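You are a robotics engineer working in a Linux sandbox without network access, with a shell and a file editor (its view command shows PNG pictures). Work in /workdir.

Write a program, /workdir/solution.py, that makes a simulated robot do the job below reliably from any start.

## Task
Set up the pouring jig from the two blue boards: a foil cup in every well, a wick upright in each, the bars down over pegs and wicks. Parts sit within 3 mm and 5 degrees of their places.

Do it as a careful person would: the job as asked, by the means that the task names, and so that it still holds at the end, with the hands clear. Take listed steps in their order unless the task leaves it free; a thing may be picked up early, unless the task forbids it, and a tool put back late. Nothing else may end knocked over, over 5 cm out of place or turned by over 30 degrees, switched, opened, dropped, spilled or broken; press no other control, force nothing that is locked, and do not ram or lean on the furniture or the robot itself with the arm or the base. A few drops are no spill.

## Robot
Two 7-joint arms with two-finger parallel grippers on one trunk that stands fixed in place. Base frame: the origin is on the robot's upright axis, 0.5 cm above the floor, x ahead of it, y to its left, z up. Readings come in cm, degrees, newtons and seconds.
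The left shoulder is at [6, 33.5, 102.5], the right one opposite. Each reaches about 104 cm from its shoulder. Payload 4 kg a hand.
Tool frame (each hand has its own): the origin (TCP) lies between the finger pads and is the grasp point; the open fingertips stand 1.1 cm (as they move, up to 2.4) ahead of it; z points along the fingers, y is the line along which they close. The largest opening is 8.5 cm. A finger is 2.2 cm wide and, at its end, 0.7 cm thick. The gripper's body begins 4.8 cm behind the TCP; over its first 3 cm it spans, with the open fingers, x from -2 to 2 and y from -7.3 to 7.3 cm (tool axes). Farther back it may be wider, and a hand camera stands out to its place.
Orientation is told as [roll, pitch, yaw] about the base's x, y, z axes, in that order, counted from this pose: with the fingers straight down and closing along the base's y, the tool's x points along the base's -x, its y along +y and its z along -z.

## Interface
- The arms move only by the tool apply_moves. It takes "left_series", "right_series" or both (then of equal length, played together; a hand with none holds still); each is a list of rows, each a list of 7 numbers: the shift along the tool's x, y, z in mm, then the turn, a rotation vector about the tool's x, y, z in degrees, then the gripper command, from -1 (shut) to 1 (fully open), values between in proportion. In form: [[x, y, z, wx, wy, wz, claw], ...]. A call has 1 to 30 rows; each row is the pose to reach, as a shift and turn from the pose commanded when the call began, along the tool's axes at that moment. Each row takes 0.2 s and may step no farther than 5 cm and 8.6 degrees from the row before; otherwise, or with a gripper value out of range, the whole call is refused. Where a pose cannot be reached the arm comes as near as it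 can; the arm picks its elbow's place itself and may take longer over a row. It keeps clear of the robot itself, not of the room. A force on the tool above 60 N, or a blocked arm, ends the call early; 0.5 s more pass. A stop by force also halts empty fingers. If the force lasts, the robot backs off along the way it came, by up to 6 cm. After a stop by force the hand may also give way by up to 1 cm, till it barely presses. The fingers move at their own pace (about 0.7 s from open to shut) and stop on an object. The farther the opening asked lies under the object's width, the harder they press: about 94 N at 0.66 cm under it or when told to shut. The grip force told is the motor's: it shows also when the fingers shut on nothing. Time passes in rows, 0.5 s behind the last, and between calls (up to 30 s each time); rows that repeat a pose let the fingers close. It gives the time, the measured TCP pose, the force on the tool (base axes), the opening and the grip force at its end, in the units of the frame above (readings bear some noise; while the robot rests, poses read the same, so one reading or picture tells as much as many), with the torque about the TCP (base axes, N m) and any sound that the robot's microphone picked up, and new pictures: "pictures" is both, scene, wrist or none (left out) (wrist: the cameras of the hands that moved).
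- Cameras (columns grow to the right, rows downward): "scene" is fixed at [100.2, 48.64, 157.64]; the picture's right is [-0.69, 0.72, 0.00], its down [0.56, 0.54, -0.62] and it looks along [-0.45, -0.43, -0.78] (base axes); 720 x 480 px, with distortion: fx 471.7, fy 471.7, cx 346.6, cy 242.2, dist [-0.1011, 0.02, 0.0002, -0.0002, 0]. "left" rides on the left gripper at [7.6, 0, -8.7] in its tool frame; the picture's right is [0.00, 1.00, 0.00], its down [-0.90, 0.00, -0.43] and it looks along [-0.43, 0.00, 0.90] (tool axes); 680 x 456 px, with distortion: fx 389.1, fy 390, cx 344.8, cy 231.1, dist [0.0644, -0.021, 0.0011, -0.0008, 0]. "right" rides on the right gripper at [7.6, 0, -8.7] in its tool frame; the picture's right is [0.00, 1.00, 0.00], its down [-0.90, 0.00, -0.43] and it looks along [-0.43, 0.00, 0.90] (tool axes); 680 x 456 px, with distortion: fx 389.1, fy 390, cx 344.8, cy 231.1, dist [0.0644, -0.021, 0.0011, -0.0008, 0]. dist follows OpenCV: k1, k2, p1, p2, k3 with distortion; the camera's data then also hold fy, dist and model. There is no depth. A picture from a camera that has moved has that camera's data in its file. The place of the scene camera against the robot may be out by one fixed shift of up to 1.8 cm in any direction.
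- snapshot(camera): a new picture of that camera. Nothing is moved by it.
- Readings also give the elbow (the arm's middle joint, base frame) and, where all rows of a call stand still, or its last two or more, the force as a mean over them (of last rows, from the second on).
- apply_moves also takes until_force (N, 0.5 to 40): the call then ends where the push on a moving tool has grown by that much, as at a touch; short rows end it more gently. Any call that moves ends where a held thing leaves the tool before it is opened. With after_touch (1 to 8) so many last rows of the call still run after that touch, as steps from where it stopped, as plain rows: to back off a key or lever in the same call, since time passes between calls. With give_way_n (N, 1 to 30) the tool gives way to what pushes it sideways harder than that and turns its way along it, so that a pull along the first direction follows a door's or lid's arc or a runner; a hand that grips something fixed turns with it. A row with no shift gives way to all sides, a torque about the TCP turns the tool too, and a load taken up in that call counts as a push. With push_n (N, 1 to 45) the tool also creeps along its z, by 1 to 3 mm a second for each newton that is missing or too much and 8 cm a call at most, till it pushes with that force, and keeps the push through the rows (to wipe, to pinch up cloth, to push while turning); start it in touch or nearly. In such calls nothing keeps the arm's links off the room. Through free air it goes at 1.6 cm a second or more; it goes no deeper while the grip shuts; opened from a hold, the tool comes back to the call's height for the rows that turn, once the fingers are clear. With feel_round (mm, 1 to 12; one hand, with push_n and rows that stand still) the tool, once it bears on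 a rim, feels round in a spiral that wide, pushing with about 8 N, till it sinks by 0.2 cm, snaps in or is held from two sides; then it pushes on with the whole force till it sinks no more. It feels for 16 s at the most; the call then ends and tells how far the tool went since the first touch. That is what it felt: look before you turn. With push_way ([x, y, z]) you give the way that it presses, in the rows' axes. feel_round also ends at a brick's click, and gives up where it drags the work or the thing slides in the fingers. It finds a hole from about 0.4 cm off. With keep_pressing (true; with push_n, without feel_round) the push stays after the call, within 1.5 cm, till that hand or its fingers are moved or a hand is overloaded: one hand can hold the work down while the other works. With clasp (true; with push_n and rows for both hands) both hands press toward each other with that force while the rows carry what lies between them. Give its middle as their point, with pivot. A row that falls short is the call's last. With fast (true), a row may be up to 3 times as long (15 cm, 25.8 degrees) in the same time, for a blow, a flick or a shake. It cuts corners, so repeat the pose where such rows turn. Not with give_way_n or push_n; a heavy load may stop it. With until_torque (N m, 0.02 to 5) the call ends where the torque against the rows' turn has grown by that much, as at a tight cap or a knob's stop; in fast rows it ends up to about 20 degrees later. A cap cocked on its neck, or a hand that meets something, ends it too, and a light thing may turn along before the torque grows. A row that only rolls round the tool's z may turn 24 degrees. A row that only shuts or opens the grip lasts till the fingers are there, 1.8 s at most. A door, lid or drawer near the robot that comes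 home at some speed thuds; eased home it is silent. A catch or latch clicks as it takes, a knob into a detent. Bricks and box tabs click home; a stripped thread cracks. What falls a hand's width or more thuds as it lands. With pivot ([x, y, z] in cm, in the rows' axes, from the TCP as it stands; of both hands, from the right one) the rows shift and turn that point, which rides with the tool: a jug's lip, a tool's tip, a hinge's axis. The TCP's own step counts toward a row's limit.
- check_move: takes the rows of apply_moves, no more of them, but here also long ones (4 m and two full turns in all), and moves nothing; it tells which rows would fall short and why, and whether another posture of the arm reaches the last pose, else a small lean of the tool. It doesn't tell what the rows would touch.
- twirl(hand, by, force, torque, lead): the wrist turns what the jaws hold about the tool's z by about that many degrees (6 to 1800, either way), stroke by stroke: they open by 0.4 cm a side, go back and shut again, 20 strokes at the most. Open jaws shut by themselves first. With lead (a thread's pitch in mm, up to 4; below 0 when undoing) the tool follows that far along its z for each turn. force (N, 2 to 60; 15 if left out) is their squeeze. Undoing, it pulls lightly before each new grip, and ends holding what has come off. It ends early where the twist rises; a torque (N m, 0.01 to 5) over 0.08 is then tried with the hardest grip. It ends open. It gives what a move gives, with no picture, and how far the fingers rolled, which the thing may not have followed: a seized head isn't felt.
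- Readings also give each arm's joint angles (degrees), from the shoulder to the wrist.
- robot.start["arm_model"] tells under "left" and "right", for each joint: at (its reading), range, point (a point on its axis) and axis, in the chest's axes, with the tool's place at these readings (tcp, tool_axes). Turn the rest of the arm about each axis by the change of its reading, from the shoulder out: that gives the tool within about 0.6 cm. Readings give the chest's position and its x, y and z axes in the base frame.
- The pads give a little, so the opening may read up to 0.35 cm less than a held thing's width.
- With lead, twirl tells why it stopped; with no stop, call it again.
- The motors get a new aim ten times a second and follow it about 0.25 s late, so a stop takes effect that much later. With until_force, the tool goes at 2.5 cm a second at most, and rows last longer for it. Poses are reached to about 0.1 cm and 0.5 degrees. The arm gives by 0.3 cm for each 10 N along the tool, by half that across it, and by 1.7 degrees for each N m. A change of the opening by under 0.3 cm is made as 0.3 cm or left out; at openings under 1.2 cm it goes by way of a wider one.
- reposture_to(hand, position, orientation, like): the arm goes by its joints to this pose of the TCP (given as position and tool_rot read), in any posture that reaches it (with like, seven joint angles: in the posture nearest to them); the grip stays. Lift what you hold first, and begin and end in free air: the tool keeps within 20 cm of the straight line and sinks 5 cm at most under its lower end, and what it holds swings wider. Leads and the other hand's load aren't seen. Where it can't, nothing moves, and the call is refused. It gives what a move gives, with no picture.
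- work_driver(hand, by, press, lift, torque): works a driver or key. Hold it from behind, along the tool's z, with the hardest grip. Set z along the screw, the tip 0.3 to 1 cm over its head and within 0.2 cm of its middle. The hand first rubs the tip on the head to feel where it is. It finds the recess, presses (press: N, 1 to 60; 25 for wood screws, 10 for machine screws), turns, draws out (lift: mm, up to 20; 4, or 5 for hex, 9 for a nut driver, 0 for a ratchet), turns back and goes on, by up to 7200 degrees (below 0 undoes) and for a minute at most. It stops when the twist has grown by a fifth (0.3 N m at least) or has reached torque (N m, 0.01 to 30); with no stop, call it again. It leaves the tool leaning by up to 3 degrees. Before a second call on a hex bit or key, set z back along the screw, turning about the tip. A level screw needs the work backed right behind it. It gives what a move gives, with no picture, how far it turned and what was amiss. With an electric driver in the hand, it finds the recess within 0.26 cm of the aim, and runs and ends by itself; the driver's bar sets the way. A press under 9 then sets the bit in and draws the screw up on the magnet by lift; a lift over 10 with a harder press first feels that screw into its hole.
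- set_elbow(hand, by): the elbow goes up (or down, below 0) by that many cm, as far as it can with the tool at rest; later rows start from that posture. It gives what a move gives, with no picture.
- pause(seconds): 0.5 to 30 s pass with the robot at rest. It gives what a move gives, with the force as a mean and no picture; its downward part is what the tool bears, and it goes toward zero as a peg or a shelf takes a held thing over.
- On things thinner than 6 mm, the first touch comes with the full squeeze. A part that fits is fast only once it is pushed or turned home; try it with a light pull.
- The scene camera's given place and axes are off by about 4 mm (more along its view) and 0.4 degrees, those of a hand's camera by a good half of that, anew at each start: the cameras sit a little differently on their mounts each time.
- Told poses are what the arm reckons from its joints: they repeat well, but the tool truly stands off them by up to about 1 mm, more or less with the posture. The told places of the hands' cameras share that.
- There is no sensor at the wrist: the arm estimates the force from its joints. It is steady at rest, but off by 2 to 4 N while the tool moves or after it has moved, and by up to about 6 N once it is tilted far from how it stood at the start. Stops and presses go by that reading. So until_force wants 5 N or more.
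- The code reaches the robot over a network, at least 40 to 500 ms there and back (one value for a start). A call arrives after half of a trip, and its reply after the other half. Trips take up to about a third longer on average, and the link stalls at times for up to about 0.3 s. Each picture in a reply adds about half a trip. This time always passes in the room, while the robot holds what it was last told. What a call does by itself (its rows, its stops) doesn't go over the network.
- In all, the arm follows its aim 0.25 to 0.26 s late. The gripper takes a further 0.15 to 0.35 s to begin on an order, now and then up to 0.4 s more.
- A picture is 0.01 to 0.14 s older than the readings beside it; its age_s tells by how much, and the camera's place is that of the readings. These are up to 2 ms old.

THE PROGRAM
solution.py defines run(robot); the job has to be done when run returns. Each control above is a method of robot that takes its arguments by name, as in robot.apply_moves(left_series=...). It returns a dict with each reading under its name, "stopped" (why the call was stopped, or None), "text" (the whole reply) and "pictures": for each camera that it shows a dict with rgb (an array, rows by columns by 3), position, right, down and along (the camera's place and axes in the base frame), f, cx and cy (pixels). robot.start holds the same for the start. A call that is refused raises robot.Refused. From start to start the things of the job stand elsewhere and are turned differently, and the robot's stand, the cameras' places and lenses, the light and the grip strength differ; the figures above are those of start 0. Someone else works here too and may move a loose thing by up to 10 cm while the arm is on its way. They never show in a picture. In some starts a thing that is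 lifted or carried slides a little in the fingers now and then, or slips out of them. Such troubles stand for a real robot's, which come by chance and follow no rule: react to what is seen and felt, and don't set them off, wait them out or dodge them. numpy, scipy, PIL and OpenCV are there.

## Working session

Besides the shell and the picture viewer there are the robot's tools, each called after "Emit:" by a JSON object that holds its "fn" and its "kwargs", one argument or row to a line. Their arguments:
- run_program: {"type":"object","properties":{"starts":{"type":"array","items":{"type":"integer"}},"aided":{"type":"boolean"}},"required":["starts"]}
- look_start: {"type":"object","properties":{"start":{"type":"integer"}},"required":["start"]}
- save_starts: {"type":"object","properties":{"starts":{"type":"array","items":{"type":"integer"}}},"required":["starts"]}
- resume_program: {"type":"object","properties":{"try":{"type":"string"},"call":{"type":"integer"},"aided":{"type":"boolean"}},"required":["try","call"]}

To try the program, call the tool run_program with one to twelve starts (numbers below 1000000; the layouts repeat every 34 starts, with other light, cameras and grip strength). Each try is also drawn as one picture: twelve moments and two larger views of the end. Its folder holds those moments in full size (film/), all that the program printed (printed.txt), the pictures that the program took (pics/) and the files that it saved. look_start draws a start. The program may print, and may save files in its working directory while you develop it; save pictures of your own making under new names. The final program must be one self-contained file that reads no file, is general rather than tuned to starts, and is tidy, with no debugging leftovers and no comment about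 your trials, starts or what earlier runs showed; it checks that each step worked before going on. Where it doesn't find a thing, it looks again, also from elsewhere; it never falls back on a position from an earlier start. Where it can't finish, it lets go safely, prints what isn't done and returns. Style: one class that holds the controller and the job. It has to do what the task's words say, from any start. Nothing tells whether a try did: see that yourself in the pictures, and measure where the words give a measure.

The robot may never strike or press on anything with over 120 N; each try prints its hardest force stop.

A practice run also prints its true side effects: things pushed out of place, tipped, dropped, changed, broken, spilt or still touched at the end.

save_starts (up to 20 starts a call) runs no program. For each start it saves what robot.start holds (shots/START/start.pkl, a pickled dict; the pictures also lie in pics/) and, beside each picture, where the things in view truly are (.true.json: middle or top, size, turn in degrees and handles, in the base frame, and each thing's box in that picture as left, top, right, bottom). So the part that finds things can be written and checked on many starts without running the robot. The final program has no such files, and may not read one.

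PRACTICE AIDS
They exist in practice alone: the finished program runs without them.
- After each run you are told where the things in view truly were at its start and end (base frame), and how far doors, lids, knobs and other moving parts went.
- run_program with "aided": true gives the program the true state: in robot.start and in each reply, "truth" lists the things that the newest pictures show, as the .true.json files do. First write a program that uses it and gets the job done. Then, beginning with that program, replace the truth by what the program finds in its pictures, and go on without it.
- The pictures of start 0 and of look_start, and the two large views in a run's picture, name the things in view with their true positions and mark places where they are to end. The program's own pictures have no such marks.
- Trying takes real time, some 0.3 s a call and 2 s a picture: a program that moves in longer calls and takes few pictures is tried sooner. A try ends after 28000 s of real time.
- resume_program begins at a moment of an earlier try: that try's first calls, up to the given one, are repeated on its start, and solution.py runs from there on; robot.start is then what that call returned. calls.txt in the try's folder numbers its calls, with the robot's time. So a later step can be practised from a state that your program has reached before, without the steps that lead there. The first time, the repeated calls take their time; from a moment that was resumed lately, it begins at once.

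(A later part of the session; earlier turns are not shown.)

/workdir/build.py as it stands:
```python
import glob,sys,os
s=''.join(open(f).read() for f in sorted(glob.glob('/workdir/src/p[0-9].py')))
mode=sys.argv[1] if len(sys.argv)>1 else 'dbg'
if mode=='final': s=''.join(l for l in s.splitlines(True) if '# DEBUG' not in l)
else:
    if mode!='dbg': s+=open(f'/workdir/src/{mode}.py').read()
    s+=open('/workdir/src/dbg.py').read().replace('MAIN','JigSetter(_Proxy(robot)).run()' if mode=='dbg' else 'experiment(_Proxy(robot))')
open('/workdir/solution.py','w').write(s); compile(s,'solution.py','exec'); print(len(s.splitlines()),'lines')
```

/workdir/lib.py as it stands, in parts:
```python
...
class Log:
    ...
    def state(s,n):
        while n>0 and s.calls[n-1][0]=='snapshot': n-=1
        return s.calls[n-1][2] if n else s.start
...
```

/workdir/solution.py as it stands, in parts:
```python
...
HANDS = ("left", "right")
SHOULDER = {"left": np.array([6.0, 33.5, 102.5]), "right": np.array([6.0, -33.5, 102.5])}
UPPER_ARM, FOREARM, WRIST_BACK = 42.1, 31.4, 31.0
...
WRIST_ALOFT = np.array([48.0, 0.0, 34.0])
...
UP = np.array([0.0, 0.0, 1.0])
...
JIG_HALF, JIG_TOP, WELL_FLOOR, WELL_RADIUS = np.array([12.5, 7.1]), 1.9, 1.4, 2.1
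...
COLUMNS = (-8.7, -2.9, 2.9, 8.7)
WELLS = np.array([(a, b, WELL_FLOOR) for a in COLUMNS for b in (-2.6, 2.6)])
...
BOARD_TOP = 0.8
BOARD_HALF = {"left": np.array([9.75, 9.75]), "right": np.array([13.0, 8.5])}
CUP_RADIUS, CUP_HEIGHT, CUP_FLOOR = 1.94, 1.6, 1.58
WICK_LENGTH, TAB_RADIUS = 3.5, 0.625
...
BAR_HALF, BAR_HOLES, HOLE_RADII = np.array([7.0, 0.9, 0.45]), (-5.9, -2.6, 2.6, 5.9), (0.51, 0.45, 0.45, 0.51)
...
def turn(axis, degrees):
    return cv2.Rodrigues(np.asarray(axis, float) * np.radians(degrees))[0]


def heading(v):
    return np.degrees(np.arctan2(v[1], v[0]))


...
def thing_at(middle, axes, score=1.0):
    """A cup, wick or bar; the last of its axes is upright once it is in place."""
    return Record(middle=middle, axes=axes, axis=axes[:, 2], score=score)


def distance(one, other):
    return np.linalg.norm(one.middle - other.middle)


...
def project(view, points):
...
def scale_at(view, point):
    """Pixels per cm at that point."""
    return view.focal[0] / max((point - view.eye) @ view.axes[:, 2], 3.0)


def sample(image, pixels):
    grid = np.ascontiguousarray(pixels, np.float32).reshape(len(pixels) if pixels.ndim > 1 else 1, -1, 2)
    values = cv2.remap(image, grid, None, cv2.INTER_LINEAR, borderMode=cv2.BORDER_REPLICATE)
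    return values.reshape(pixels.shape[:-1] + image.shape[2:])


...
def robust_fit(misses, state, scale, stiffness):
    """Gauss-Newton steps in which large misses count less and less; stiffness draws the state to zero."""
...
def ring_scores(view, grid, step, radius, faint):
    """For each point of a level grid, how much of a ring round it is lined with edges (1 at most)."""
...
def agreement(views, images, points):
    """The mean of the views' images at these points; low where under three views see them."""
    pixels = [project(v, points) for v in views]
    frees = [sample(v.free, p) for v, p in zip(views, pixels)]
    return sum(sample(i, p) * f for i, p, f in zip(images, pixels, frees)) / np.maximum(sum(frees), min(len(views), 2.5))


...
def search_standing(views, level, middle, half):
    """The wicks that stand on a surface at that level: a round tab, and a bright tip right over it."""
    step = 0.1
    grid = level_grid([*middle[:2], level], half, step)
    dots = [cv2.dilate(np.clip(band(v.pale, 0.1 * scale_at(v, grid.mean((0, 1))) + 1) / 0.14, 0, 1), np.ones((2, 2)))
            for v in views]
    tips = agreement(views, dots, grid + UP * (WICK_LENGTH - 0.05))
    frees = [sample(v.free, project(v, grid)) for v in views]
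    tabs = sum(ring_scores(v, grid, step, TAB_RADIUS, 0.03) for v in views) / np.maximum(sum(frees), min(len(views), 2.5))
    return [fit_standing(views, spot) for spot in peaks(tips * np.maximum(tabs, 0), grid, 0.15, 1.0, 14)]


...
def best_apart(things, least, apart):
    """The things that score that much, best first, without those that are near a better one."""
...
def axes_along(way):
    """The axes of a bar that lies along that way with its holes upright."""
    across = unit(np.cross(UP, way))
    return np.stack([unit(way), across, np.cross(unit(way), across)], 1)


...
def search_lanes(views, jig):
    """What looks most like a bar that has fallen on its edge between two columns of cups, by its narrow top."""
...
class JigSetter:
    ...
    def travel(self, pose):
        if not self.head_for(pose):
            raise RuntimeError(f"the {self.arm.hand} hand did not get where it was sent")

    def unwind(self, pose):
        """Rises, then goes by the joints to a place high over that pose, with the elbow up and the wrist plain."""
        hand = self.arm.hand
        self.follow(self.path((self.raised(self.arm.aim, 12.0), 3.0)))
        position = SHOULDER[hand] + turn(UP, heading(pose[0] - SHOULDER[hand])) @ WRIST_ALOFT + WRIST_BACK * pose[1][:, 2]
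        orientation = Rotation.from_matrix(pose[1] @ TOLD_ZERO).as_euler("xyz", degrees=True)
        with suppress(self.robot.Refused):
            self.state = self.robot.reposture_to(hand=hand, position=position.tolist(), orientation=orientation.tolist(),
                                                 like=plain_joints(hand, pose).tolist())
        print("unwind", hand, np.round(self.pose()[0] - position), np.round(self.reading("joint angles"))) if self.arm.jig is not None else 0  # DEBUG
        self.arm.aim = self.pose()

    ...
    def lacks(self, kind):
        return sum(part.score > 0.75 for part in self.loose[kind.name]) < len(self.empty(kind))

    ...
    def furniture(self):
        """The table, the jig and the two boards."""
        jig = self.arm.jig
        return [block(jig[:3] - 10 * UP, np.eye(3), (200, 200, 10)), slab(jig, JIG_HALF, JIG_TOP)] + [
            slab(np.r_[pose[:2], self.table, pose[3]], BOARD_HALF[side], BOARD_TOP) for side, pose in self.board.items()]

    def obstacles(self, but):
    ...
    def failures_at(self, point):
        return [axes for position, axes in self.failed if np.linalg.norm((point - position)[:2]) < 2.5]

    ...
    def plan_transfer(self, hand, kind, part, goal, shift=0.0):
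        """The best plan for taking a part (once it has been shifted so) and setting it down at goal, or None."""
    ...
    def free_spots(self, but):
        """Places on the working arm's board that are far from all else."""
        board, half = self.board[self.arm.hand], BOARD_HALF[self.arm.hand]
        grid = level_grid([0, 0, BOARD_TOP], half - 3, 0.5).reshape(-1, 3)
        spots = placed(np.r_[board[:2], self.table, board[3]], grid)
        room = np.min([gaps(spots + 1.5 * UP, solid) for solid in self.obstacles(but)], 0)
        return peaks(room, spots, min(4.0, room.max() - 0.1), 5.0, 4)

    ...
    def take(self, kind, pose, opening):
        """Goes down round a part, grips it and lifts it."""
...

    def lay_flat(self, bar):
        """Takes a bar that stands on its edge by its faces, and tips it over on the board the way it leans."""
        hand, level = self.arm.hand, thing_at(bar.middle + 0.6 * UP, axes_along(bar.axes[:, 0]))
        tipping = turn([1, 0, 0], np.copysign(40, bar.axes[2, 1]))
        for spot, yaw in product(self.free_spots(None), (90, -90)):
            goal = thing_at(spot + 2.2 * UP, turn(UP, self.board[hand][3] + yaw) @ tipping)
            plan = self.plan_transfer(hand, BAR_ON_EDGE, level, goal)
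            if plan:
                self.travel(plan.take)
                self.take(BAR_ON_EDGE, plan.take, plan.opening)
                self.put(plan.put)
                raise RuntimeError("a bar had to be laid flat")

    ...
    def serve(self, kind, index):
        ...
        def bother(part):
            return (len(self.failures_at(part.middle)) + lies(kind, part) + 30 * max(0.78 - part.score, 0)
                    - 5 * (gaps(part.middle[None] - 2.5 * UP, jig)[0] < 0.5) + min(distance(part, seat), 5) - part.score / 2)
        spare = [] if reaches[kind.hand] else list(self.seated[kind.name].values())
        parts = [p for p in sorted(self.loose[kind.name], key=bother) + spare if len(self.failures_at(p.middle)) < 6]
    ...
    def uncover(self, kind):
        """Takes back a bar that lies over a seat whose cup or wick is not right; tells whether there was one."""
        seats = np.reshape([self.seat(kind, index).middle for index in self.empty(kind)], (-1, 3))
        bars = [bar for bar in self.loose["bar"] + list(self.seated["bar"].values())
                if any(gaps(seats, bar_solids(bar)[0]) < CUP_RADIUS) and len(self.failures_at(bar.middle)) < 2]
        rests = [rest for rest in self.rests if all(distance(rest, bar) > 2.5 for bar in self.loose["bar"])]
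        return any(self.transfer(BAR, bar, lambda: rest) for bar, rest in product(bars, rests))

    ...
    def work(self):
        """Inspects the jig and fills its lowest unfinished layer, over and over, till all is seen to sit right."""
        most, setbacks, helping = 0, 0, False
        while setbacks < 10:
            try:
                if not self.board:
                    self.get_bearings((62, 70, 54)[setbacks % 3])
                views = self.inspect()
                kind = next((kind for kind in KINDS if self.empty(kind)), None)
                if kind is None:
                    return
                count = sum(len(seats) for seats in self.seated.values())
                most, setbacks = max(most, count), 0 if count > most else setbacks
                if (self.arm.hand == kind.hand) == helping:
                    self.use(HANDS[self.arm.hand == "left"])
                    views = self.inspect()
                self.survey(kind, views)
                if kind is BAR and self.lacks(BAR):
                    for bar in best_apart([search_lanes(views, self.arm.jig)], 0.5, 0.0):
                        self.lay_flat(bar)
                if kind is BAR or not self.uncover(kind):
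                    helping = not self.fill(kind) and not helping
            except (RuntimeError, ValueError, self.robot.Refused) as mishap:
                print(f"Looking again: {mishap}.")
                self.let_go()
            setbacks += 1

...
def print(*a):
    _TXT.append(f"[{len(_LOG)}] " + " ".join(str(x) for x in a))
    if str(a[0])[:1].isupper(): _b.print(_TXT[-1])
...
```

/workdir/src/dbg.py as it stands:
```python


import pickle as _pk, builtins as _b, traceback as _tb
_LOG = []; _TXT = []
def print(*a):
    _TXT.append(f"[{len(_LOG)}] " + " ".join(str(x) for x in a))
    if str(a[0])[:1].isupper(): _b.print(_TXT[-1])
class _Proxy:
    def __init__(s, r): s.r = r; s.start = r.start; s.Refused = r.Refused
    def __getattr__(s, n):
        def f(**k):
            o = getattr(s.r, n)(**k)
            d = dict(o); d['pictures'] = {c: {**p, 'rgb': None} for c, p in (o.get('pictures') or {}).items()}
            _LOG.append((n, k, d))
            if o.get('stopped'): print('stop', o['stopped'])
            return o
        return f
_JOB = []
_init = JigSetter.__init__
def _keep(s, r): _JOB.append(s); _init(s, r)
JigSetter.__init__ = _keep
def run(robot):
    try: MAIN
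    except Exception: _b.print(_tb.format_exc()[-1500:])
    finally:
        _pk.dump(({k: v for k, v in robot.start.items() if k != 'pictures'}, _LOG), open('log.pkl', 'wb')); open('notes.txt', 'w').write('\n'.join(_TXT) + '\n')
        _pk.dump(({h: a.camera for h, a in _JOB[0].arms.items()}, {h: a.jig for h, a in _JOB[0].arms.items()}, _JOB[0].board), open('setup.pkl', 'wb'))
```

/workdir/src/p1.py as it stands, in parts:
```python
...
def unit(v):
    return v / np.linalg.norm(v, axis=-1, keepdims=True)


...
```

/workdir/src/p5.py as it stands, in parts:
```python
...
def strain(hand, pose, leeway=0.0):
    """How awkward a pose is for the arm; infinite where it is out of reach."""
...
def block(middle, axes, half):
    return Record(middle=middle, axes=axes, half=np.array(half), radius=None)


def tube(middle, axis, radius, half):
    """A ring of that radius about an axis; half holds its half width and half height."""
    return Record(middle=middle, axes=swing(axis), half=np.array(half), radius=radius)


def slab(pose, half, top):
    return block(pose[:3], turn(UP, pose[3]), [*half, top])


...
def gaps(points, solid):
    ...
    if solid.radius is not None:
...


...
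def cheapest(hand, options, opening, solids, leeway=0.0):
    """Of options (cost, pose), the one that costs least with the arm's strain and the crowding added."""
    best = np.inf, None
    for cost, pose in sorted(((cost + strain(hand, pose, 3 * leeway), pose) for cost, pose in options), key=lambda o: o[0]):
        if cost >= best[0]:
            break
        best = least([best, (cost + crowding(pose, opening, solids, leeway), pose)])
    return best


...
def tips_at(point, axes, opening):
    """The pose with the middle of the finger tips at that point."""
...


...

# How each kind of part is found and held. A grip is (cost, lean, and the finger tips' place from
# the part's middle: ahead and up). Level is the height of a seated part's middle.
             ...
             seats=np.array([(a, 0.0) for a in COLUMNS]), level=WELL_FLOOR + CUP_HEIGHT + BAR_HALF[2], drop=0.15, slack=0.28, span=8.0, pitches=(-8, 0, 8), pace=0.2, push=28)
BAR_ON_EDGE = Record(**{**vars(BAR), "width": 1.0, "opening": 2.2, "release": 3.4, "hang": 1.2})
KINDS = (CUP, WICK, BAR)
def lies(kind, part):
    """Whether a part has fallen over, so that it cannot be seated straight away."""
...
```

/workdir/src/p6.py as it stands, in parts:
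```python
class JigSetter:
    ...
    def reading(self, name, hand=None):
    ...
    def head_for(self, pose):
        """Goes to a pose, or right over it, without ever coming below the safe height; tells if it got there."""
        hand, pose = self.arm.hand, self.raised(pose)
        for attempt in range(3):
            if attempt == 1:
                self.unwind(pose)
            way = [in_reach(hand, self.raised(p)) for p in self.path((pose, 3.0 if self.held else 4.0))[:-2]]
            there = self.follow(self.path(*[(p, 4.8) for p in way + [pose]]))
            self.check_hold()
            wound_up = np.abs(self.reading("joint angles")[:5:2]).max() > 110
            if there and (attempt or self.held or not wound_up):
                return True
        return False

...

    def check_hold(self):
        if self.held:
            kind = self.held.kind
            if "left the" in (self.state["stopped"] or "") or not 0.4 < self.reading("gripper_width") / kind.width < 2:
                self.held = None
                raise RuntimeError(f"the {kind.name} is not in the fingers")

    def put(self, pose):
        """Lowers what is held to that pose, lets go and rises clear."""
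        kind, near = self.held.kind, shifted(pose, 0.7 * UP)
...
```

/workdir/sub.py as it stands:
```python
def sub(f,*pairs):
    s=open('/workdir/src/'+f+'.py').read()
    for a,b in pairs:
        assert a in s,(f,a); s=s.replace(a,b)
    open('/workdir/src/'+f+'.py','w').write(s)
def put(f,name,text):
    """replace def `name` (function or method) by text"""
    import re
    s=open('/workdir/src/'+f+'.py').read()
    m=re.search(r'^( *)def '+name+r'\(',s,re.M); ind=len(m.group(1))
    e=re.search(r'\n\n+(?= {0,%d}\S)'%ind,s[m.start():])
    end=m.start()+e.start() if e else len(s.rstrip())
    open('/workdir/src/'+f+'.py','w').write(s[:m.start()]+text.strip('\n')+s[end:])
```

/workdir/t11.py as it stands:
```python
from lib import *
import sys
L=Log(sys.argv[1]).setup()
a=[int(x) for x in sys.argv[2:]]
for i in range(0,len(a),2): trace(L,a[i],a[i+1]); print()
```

View /workdir/v.png

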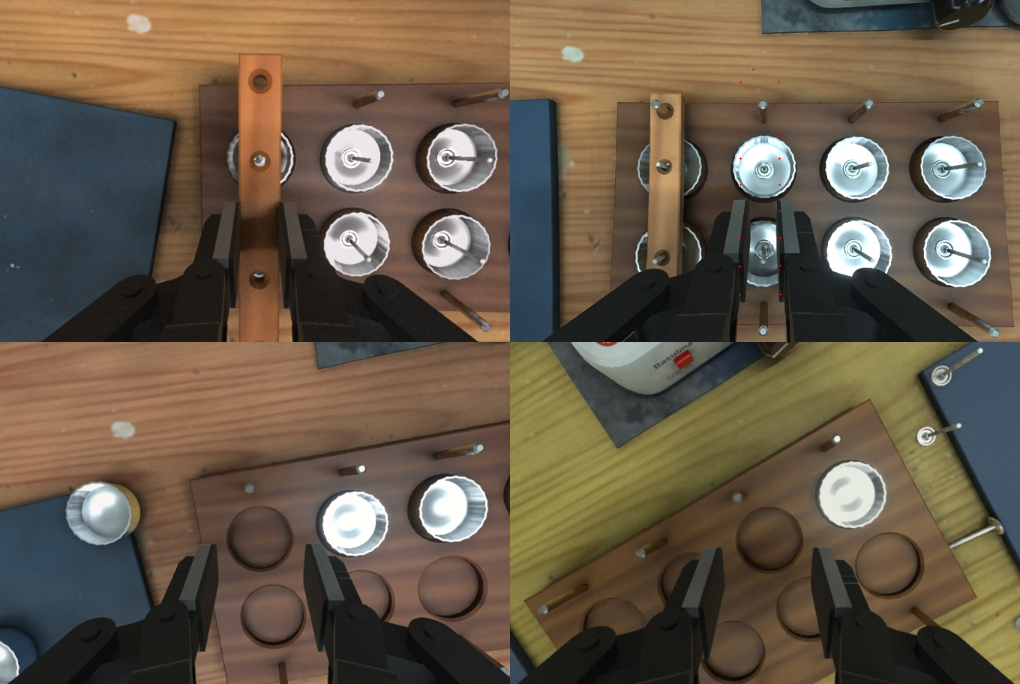

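```bash
cd /workdir && python3 - <<'EOF'
from sub import *
put('p6','check_hold','''
    def check_hold(self):
        if self.held:
            kind, width = self.held.kind, self.reading("gripper_width")
            fits = max(0.4 * kind.width, kind.width - 0.45) < width < 2 * kind.width
            if not fits or "left the" in (self.state["stopped"] or ""):
                self.held = None
                raise RuntimeError(f"the {kind.name} is not in the fingers")
''')
sub('p1',('return v / np.linalg.norm(v, axis=-1, keepdims=True)','return v / np.maximum(np.linalg.norm(v, axis=-1, keepdims=True), 1e-15)'))
EOF
tail -12 runs/039_start199/notes.txt | grep "sits cup" | cut -c12-; for f in src/p?.py; do awk -v f=$f 'length>120 && !/DEBUG/ {print f":"NR": "$0}' $f; done | cut -c5-
```

```text
cup 0 5 [-0.12 -0.07  0.01] 1.1 0.66
cup 1 5 [-0.1  -0.09  0.04] 2.2 0.72
cup 2 5 [-0.11 -0.09  0.  ] 0.6 0.69
cup 3 5 [-0.05 -0.08  0.01] 0.7 0.69
cup 4 5 [ 0.02 -0.09 -0.02] 0.5 0.68
cup 5 5 [-0.11 -0.07 -0.01] 0.6 0.68
cup 6 5 [-0.   -0.07 -0.02] 0.7 0.63
cup 7 5 [-0.04 -0.1  -0.02] 0.2 0.63
p2.py:57:         state = robust_fit(misses, np.zeros(6), 0.8, [1, 1e6, 100, 1e6, 1e6, 2000] if held else [1, 1, 10, 60, 60, 2000])
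p3.py:17:     return sum(sample(i, p) * f for i, p, f in zip(images, pixels, frees)) / np.maximum(sum(frees), min(len(views), 2.5))
p3.py:64:                                    * 16 / max(scale_at(v, foot), 16) for v, (pixels, across, good, seen) in zip(views, marks)])
p3.py:89:     tabs = sum(ring_scores(v, grid, step, TAB_RADIUS, 0.03) for v in views) / np.maximum(sum(frees), min(len(views), 2.5))
p3.py:97:     tabs = sum(ring_scores(v, grid, step, TAB_RADIUS, 0.03) for v in views) * (np.linalg.norm(grid - foot, axis=2) < 1.25)
p4.py:27:                                    * 16 / max(scale_at(v, middle), 16) for v, (pixels, across, good) in zip(views, marks)])
p4.py:45:             score = np.sqrt(agreement(views, dark, row)).mean() - agreement(views, dark, np.r_[row + way, row - way]).mean()
p5.py:95:     return [tube(wick.middle, wick.axis, 0.0, (0.15, WICK_LENGTH / 2)), tube(foot_of(wick), wick.axis, 0.0, (TAB_RADIUS, 0.1))]
p5.py:127:     for cost, pose in sorted(((cost + strain(hand, pose, 3 * leeway), pose) for cost, pose in options), key=lambda o: o[0]):
p5.py:178:     return max(fits, key=lambda f: f.score - distance(f, part) / 15 - min(1.3 * np.linalg.norm(f.axis - part.axis), 0.27),
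p5.py:251:         pose = tips_at(bar.middle - (BAR_HALF[0] + 0.5 + lean / 80) * way - 0.15 * UP + 1.1 * side * axes[:, 0], axes, 0.0)
p5.py:261:              grips=[(abs(lean - 20) / 15, lean, 0.0, 1.1 * np.sin(np.radians(lean)) - 0.25) for lean in (10, 20, 30, 40)],
p5.py:262:              seats=WELLS[:, :2], level=WELL_FLOOR + CUP_HEIGHT / 2, drop=0.12, slack=0.28, span=5.0, pitches=range(-24, 25, 12), pace=0.5, push=8)
p5.py:266:               seats=WELLS[:, :2], level=CUP_FLOOR + WICK_LENGTH / 2, drop=0.03, slack=0.2, span=3.0, pitches=(), pace=0.5, push=8)
p5.py:271:              seats=np.array([(a, 0.0) for a in COLUMNS]), level=WELL_FLOOR + CUP_HEIGHT + BAR_HALF[2], drop=0.15, slack=0.28, span=8.0, pitches=(-8, 0, 8), pace=0.2, push=28)
p6.py:91:         position = SHOULDER[hand] + turn(UP, heading(pose[0] - SHOULDER[hand])) @ WRIST_ALOFT + WRIST_BACK * pose[1][:, 2]
p6.py:94:             self.state = self.robot.reposture_to(hand=hand, position=position.tolist(), orientation=orientation.tolist(),
p6.py:165:         boards = [search_board(views, self.table, (64, SHOULDER[hand][1]), (32, 45), BOARD_HALF[hand]) for hand in HANDS]
p6.py:262:             slab(np.r_[pose[:2], self.table, pose[3]], BOARD_HALF[side], BOARD_TOP) for side, pose in self.board.items()]
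p6.py:521:                     - 5 * (gaps(part.middle[None] - 2.5 * UP, jig)[0] < 0.5) + min(distance(part, seat), 5) - part.score / 2)
```

```bash
cd /workdir && cat > e2.py <<'EOF'
from sub import *
import re
sub('p2',('''        state = robust_fit(misses, np.zeros(6), 0.8, [1, 1e6, 100, 1e6, 1e6, 2000] if held else [1, 1, 10, 60, 60, 2000])
''','''        stiffness = [1, 1e6, 100, 1e6, 1e6, 2000] if held else [1, 1, 10, 60, 60, 2000]
        state = robust_fit(misses, np.zeros(6), 0.8, stiffness)
'''))
sub('p3',('''    return sum(sample(i, p) * f for i, p, f in zip(images, pixels, frees)) / np.maximum(sum(frees), min(len(views), 2.5))
''','''    total = sum(sample(i, p) * f for i, p, f in zip(images, pixels, frees))
    return total / np.maximum(sum(frees), min(len(views), 2.5))
'''),('''* 16 / max(scale_at(v, foot), 16) for v,''','''* 16 / max(scale_at(v, foot), 16)
                                   for v,'''),
('''    frees = [sample(v.free, project(v, grid)) for v in views]
    tabs = sum(ring_scores(v, grid, step, TAB_RADIUS, 0.03) for v in views) / np.maximum(sum(frees), min(len(views), 2.5))
''','''    seen = np.maximum(sum(sample(v.free, project(v, grid)) for v in views), min(len(views), 2.5))
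    tabs = sum(ring_scores(v, grid, step, TAB_RADIUS, 0.03) for v in views) / seen
'''),('''for v in views) * (np.linalg.norm(grid - foot, axis=2) < 1.25)
''','''for v in views)
    tabs *= np.linalg.norm(grid - foot, axis=2) < 1.25
'''))
sub('p4',('''* 16 / max(scale_at(v, middle), 16) for v,''','''* 16 / max(scale_at(v, middle), 16)
                                   for v,'''),
('''            score = np.sqrt(agreement(views, dark, row)).mean() - agreement(views, dark, np.r_[row + way, row - way]).mean()
''','''            between = np.r_[row + way, row - way]
            score = np.sqrt(agreement(views, dark, row)).mean() - agreement(views, dark, between).mean()
'''))
sub('p5',('''WICK_LENGTH / 2)), tube(foot_of''','''WICK_LENGTH / 2)),
            tube(foot_of'''),
('''    best = np.inf, None
    for cost, pose in sorted(((cost + strain(hand, pose, 3 * leeway), pose) for cost, pose in options), key=lambda o: o[0]):
''','''    best = np.inf, None
    options = [(cost + strain(hand, pose, 3 * leeway), pose) for cost, pose in options]
    for cost, pose in sorted(options, key=lambda option: option[0]):
'''),
('''    return max(fits, key=lambda f: f.score - distance(f, part) / 15 - min(1.3 * np.linalg.norm(f.axis - part.axis), 0.27),
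               default=part)
''','''
    def likelihood(fit):
        return fit.score - distance(fit, part) / 15 - min(1.3 * np.linalg.norm(fit.axis - part.axis), 0.27)
    return max(fits, key=likelihood, default=part)
'''),
('''        pose = tips_at(bar.middle - (BAR_HALF[0] + 0.5 + lean / 80) * way - 0.15 * UP + 1.1 * side * axes[:, 0], axes, 0.0)
''','''        corner = bar.middle - (BAR_HALF[0] + 0.5 + lean / 80) * way - 0.15 * UP
        pose = tips_at(corner + 1.1 * side * axes[:, 0], axes, 0.0)
'''))
s=open('src/p5.py').read(); a=s.index('# How each kind of part is found'); b=s.index('BAR_ON_EDGE =')
s=s[:a]+'''# ---------------------------------------------------------------- the kinds of part
#
# hand: the arm on their side. span: how far round its last place a part is sought.
# width, opening, release: the fingers' gap on the part, before taking it, and on letting it go.
# azimuths: from where it may be gripped. pitches: how it may turn between the pads. hang: how far it hangs under them.
# grips: cost, the fingers' lean, and their tips' place from the part's middle (ahead and up).
# seats, level, slack: where its middle belongs on the jig, how high, and how far off it may be.
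# drop, pace, push: from how high it is let go, cm a row on the way down, and the force that ends that way.

CUP = Record(name="cup", hand="left", search=search_cups, fit=fit_cup, solids=cup_solids, span=5.0,
             width=3.85, opening=4.6, release=4.3, azimuths=range(0, 360, 10), pitches=range(-24, 25, 12), hang=1.0,
             grips=[(abs(lean - 20) / 15, lean, 0.0, 1.1 * np.sin(np.radians(lean)) - 0.25)
                    for lean in (10, 20, 30, 40)],
             seats=WELLS[:, :2], level=WELL_FLOOR + CUP_HEIGHT / 2, slack=0.27, drop=0.12, pace=0.5, push=8)
WICK = Record(name="wick", hand="right", search=search_wicks, fit=fit_wick, solids=wick_solids, span=3.0,
              width=0.2, opening=1.3, release=1.3, azimuths=range(0, 360, 15), pitches=(), hang=2.6,
              grips=[(abs(lean - 10) / 20, lean, 0.0, 0.6 + lean / 200) for lean in (0, 10, 20, 30, 38, 46)],
              seats=WELLS[:, :2], level=CUP_FLOOR + WICK_LENGTH / 2, slack=0.2, drop=0.03, pace=0.5, push=8)
BAR = Record(name="bar", hand="right", search=search_bars, fit=fit_bar, solids=bar_solids, span=8.0,
             width=1.8, opening=2.6, release=2.6, azimuths=(0, 180), pitches=(-8, 0, 8), hang=0.6,
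             grips=[(abs(lean - 20) / 20 + abs(ahead) / 2, lean, ahead, 1.1 * np.sin(np.radians(lean)) - 0.37)
                    for lean in (10, 20, 30, 38, 46) for ahead in (0.0, -1.5, -3.0, -6.0, 6.0)],
             seats=[(a, 0.0) for a in COLUMNS], level=WELL_FLOOR + CUP_HEIGHT + BAR_HALF[2], slack=0.27,
             drop=0.15, pace=0.2, push=28)
'''+s[b:]
open('src/p5.py','w').write(s)
sub('p6',('''        position = SHOULDER[hand] + turn(UP, heading(pose[0] - SHOULDER[hand])) @ WRIST_ALOFT + WRIST_BACK * pose[1][:, 2]
''','''        wrist = SHOULDER[hand] + turn(UP, heading(pose[0] - SHOULDER[hand])) @ WRIST_ALOFT
        position = (wrist + WRIST_BACK * pose[1][:, 2]).tolist()
'''),('''.as_euler("xyz", degrees=True)
        with''','''.as_euler("xyz", degrees=True).tolist()
        with'''),('position=position.tolist(), orientation=orientation.tolist(),','position=position, orientation=orientation,'),
('''(32, 45), BOARD_HALF[hand]) for hand in HANDS]''','''(32, 45), BOARD_HALF[hand])
                  for hand in HANDS]'''),
('''        jig = self.arm.jig
        return [block(jig[:3] - 10 * UP, np.eye(3), (200, 200, 10)), slab(jig, JIG_HALF, JIG_TOP)] + [
            slab(np.r_[pose[:2], self.table, pose[3]], BOARD_HALF[side], BOARD_TOP) for side, pose in self.board.items()]
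''','''        table = block(self.arm.jig[:3] - 10 * UP, np.eye(3), (200, 200, 10))
        boards = [slab(np.r_[pose[:2], self.table, pose[3]], BOARD_HALF[side], BOARD_TOP)
                  for side, pose in self.board.items()]
        return [table, slab(self.arm.jig, JIG_HALF, JIG_TOP)] + boards
'''),
('''            return (len(self.failures_at(part.middle)) + lies(kind, part) + 30 * max(0.78 - part.score, 0)
                    - 5 * (gaps(part.middle[None] - 2.5 * UP, jig)[0] < 0.5) + min(distance(part, seat), 5) - part.score / 2)
''','''            on_jig = gaps(part.middle[None] - 2.5 * UP, jig)[0] < 0.5
            return (len(self.failures_at(part.middle)) + lies(kind, part) - 5 * on_jig + min(distance(part, seat), 5)
                    + 30 * max(0.78 - part.score, 0) - part.score / 2)
'''),
('''                if kind is BAR and self.lacks(BAR):
                    for bar in best_apart([search_lanes(views, self.arm.jig)], 0.5, 0.0):
                        self.lay_flat(bar)
                if kind is BAR or not self.uncover(kind):
''','''                cleared = self.lay_flat(views) if kind is BAR else self.uncover(kind)
                if not cleared:
'''))
put('p6','lay_flat','''
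    def lay_flat(self, views):
        """Takes a bar that stands on its edge between the cups and tips it over on the board; tells whether it did."""
        bar = search_lanes(views, self.arm.jig) if self.lacks(BAR) else None
        if bar is None or bar.score < 0.5:
            return False
        hand, level = self.arm.hand, thing_at(bar.middle + 0.6 * UP, axes_along(bar.axes[:, 0]))
        tipping = turn([1, 0, 0], np.copysign(40, bar.axes[2, 1]))
        for spot, yaw in product(self.free_spots(None), (90, -90)):
            goal = thing_at(spot + 2.2 * UP, turn(UP, self.board[hand][3] + yaw) @ tipping)
            plan = self.plan_transfer(hand, BAR_ON_EDGE, level, goal)
            if plan:
                self.travel(plan.take)
                self.take(BAR_ON_EDGE, plan.take, plan.opening)
                self.put(plan.put)
                return True
        return False
''')
EOF
python3 e2.py && python3 build.py final && awk 'length>120' solution.py | wc -l; python3 - <<'EOF'
import ast,re
s=open('/workdir/solution.py').read(); t=ast.parse(s)
names=[n.name for n in ast.walk(t) if isinstance(n,(ast.FunctionDef,ast.ClassDef))]+[x.id for n in t.body if isinstance(n,ast.Assign) for x in ast.walk(n.targets[0]) if isinstance(x,ast.Name)]
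print([n for n in set(names) if len(re.findall(r'\b'+n+r'\b',s))<2])
for f in ast.walk(t):
    if isinstance(f,ast.FunctionDef):
        st={x.id for x in ast.walk(f) if isinstance(x,ast.Name) and isinstance(x.ctx,ast.Store)}|{a.arg for a in f.args.args}; ld={x.id for x in ast.walk(f) if isinstance(x,ast.Name) and isinstance(x.ctx,ast.Load)}
        if st-ld-{'_'}: print(f.name,st-ld)
EOF
python3 t11.py 038_start190 260 268 | cut -c1-150
```

```text
1630 lines
0
['__init__']
260 r 12 8.5 [57.77  5.   85.79] [  0.  20. 176.] F [ 1.  2. -1.] w 8.5 0.1 
261 r 2 8.5 [57.76  5.   85.8 ] [  0.  20. 176.] F [ 1.  2. -1.] w 8.5 0.1 
262 r 6 8.5 [57.76  5.   97.96] [  0.  20. 176.] F [3. 1. 1.] w 8.5 0.0 
263 r 1 4.25 [ 55.03  -5.52 107.39] [  0.  20. 176.] F [ 1.  2. -0.] w 8.5 0.1 
     unwind right [ 0. -0.  0.] [ 42.  23.  10.  76.   9.  66. -40.]
264 r 8 8.5 [57.72  5.21 85.83] [ -0.  20. 176.] F [0. 1. 0.] w 8.5 0.0 
265 r 1 2.2 [57.72  5.21 85.88] [ -0.  20. 176.] F [-0.  1.  0.] w 2.18 0.1 
266 r 12 2.2 [57.71  5.24 82.6 ] [ -0.  20. 176.] F [1. 0. 0.] w 2.15 0.1 
267 r 1 0.4 [57.71  5.23 82.61] [ -0.  20. 176.] F [ 1.  0. -1.] w 0.35 0.1 
     Looking again: the bar is not in the fingers.
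268 r 1 0.85 [57.71  5.23 82.6 ] [ -0.  20. 176.] F [ 1.  0. -1.] w 0.94 0.0 
```

```bash
cd /workdir && python3 build.py
```

```text
1666 lines
```

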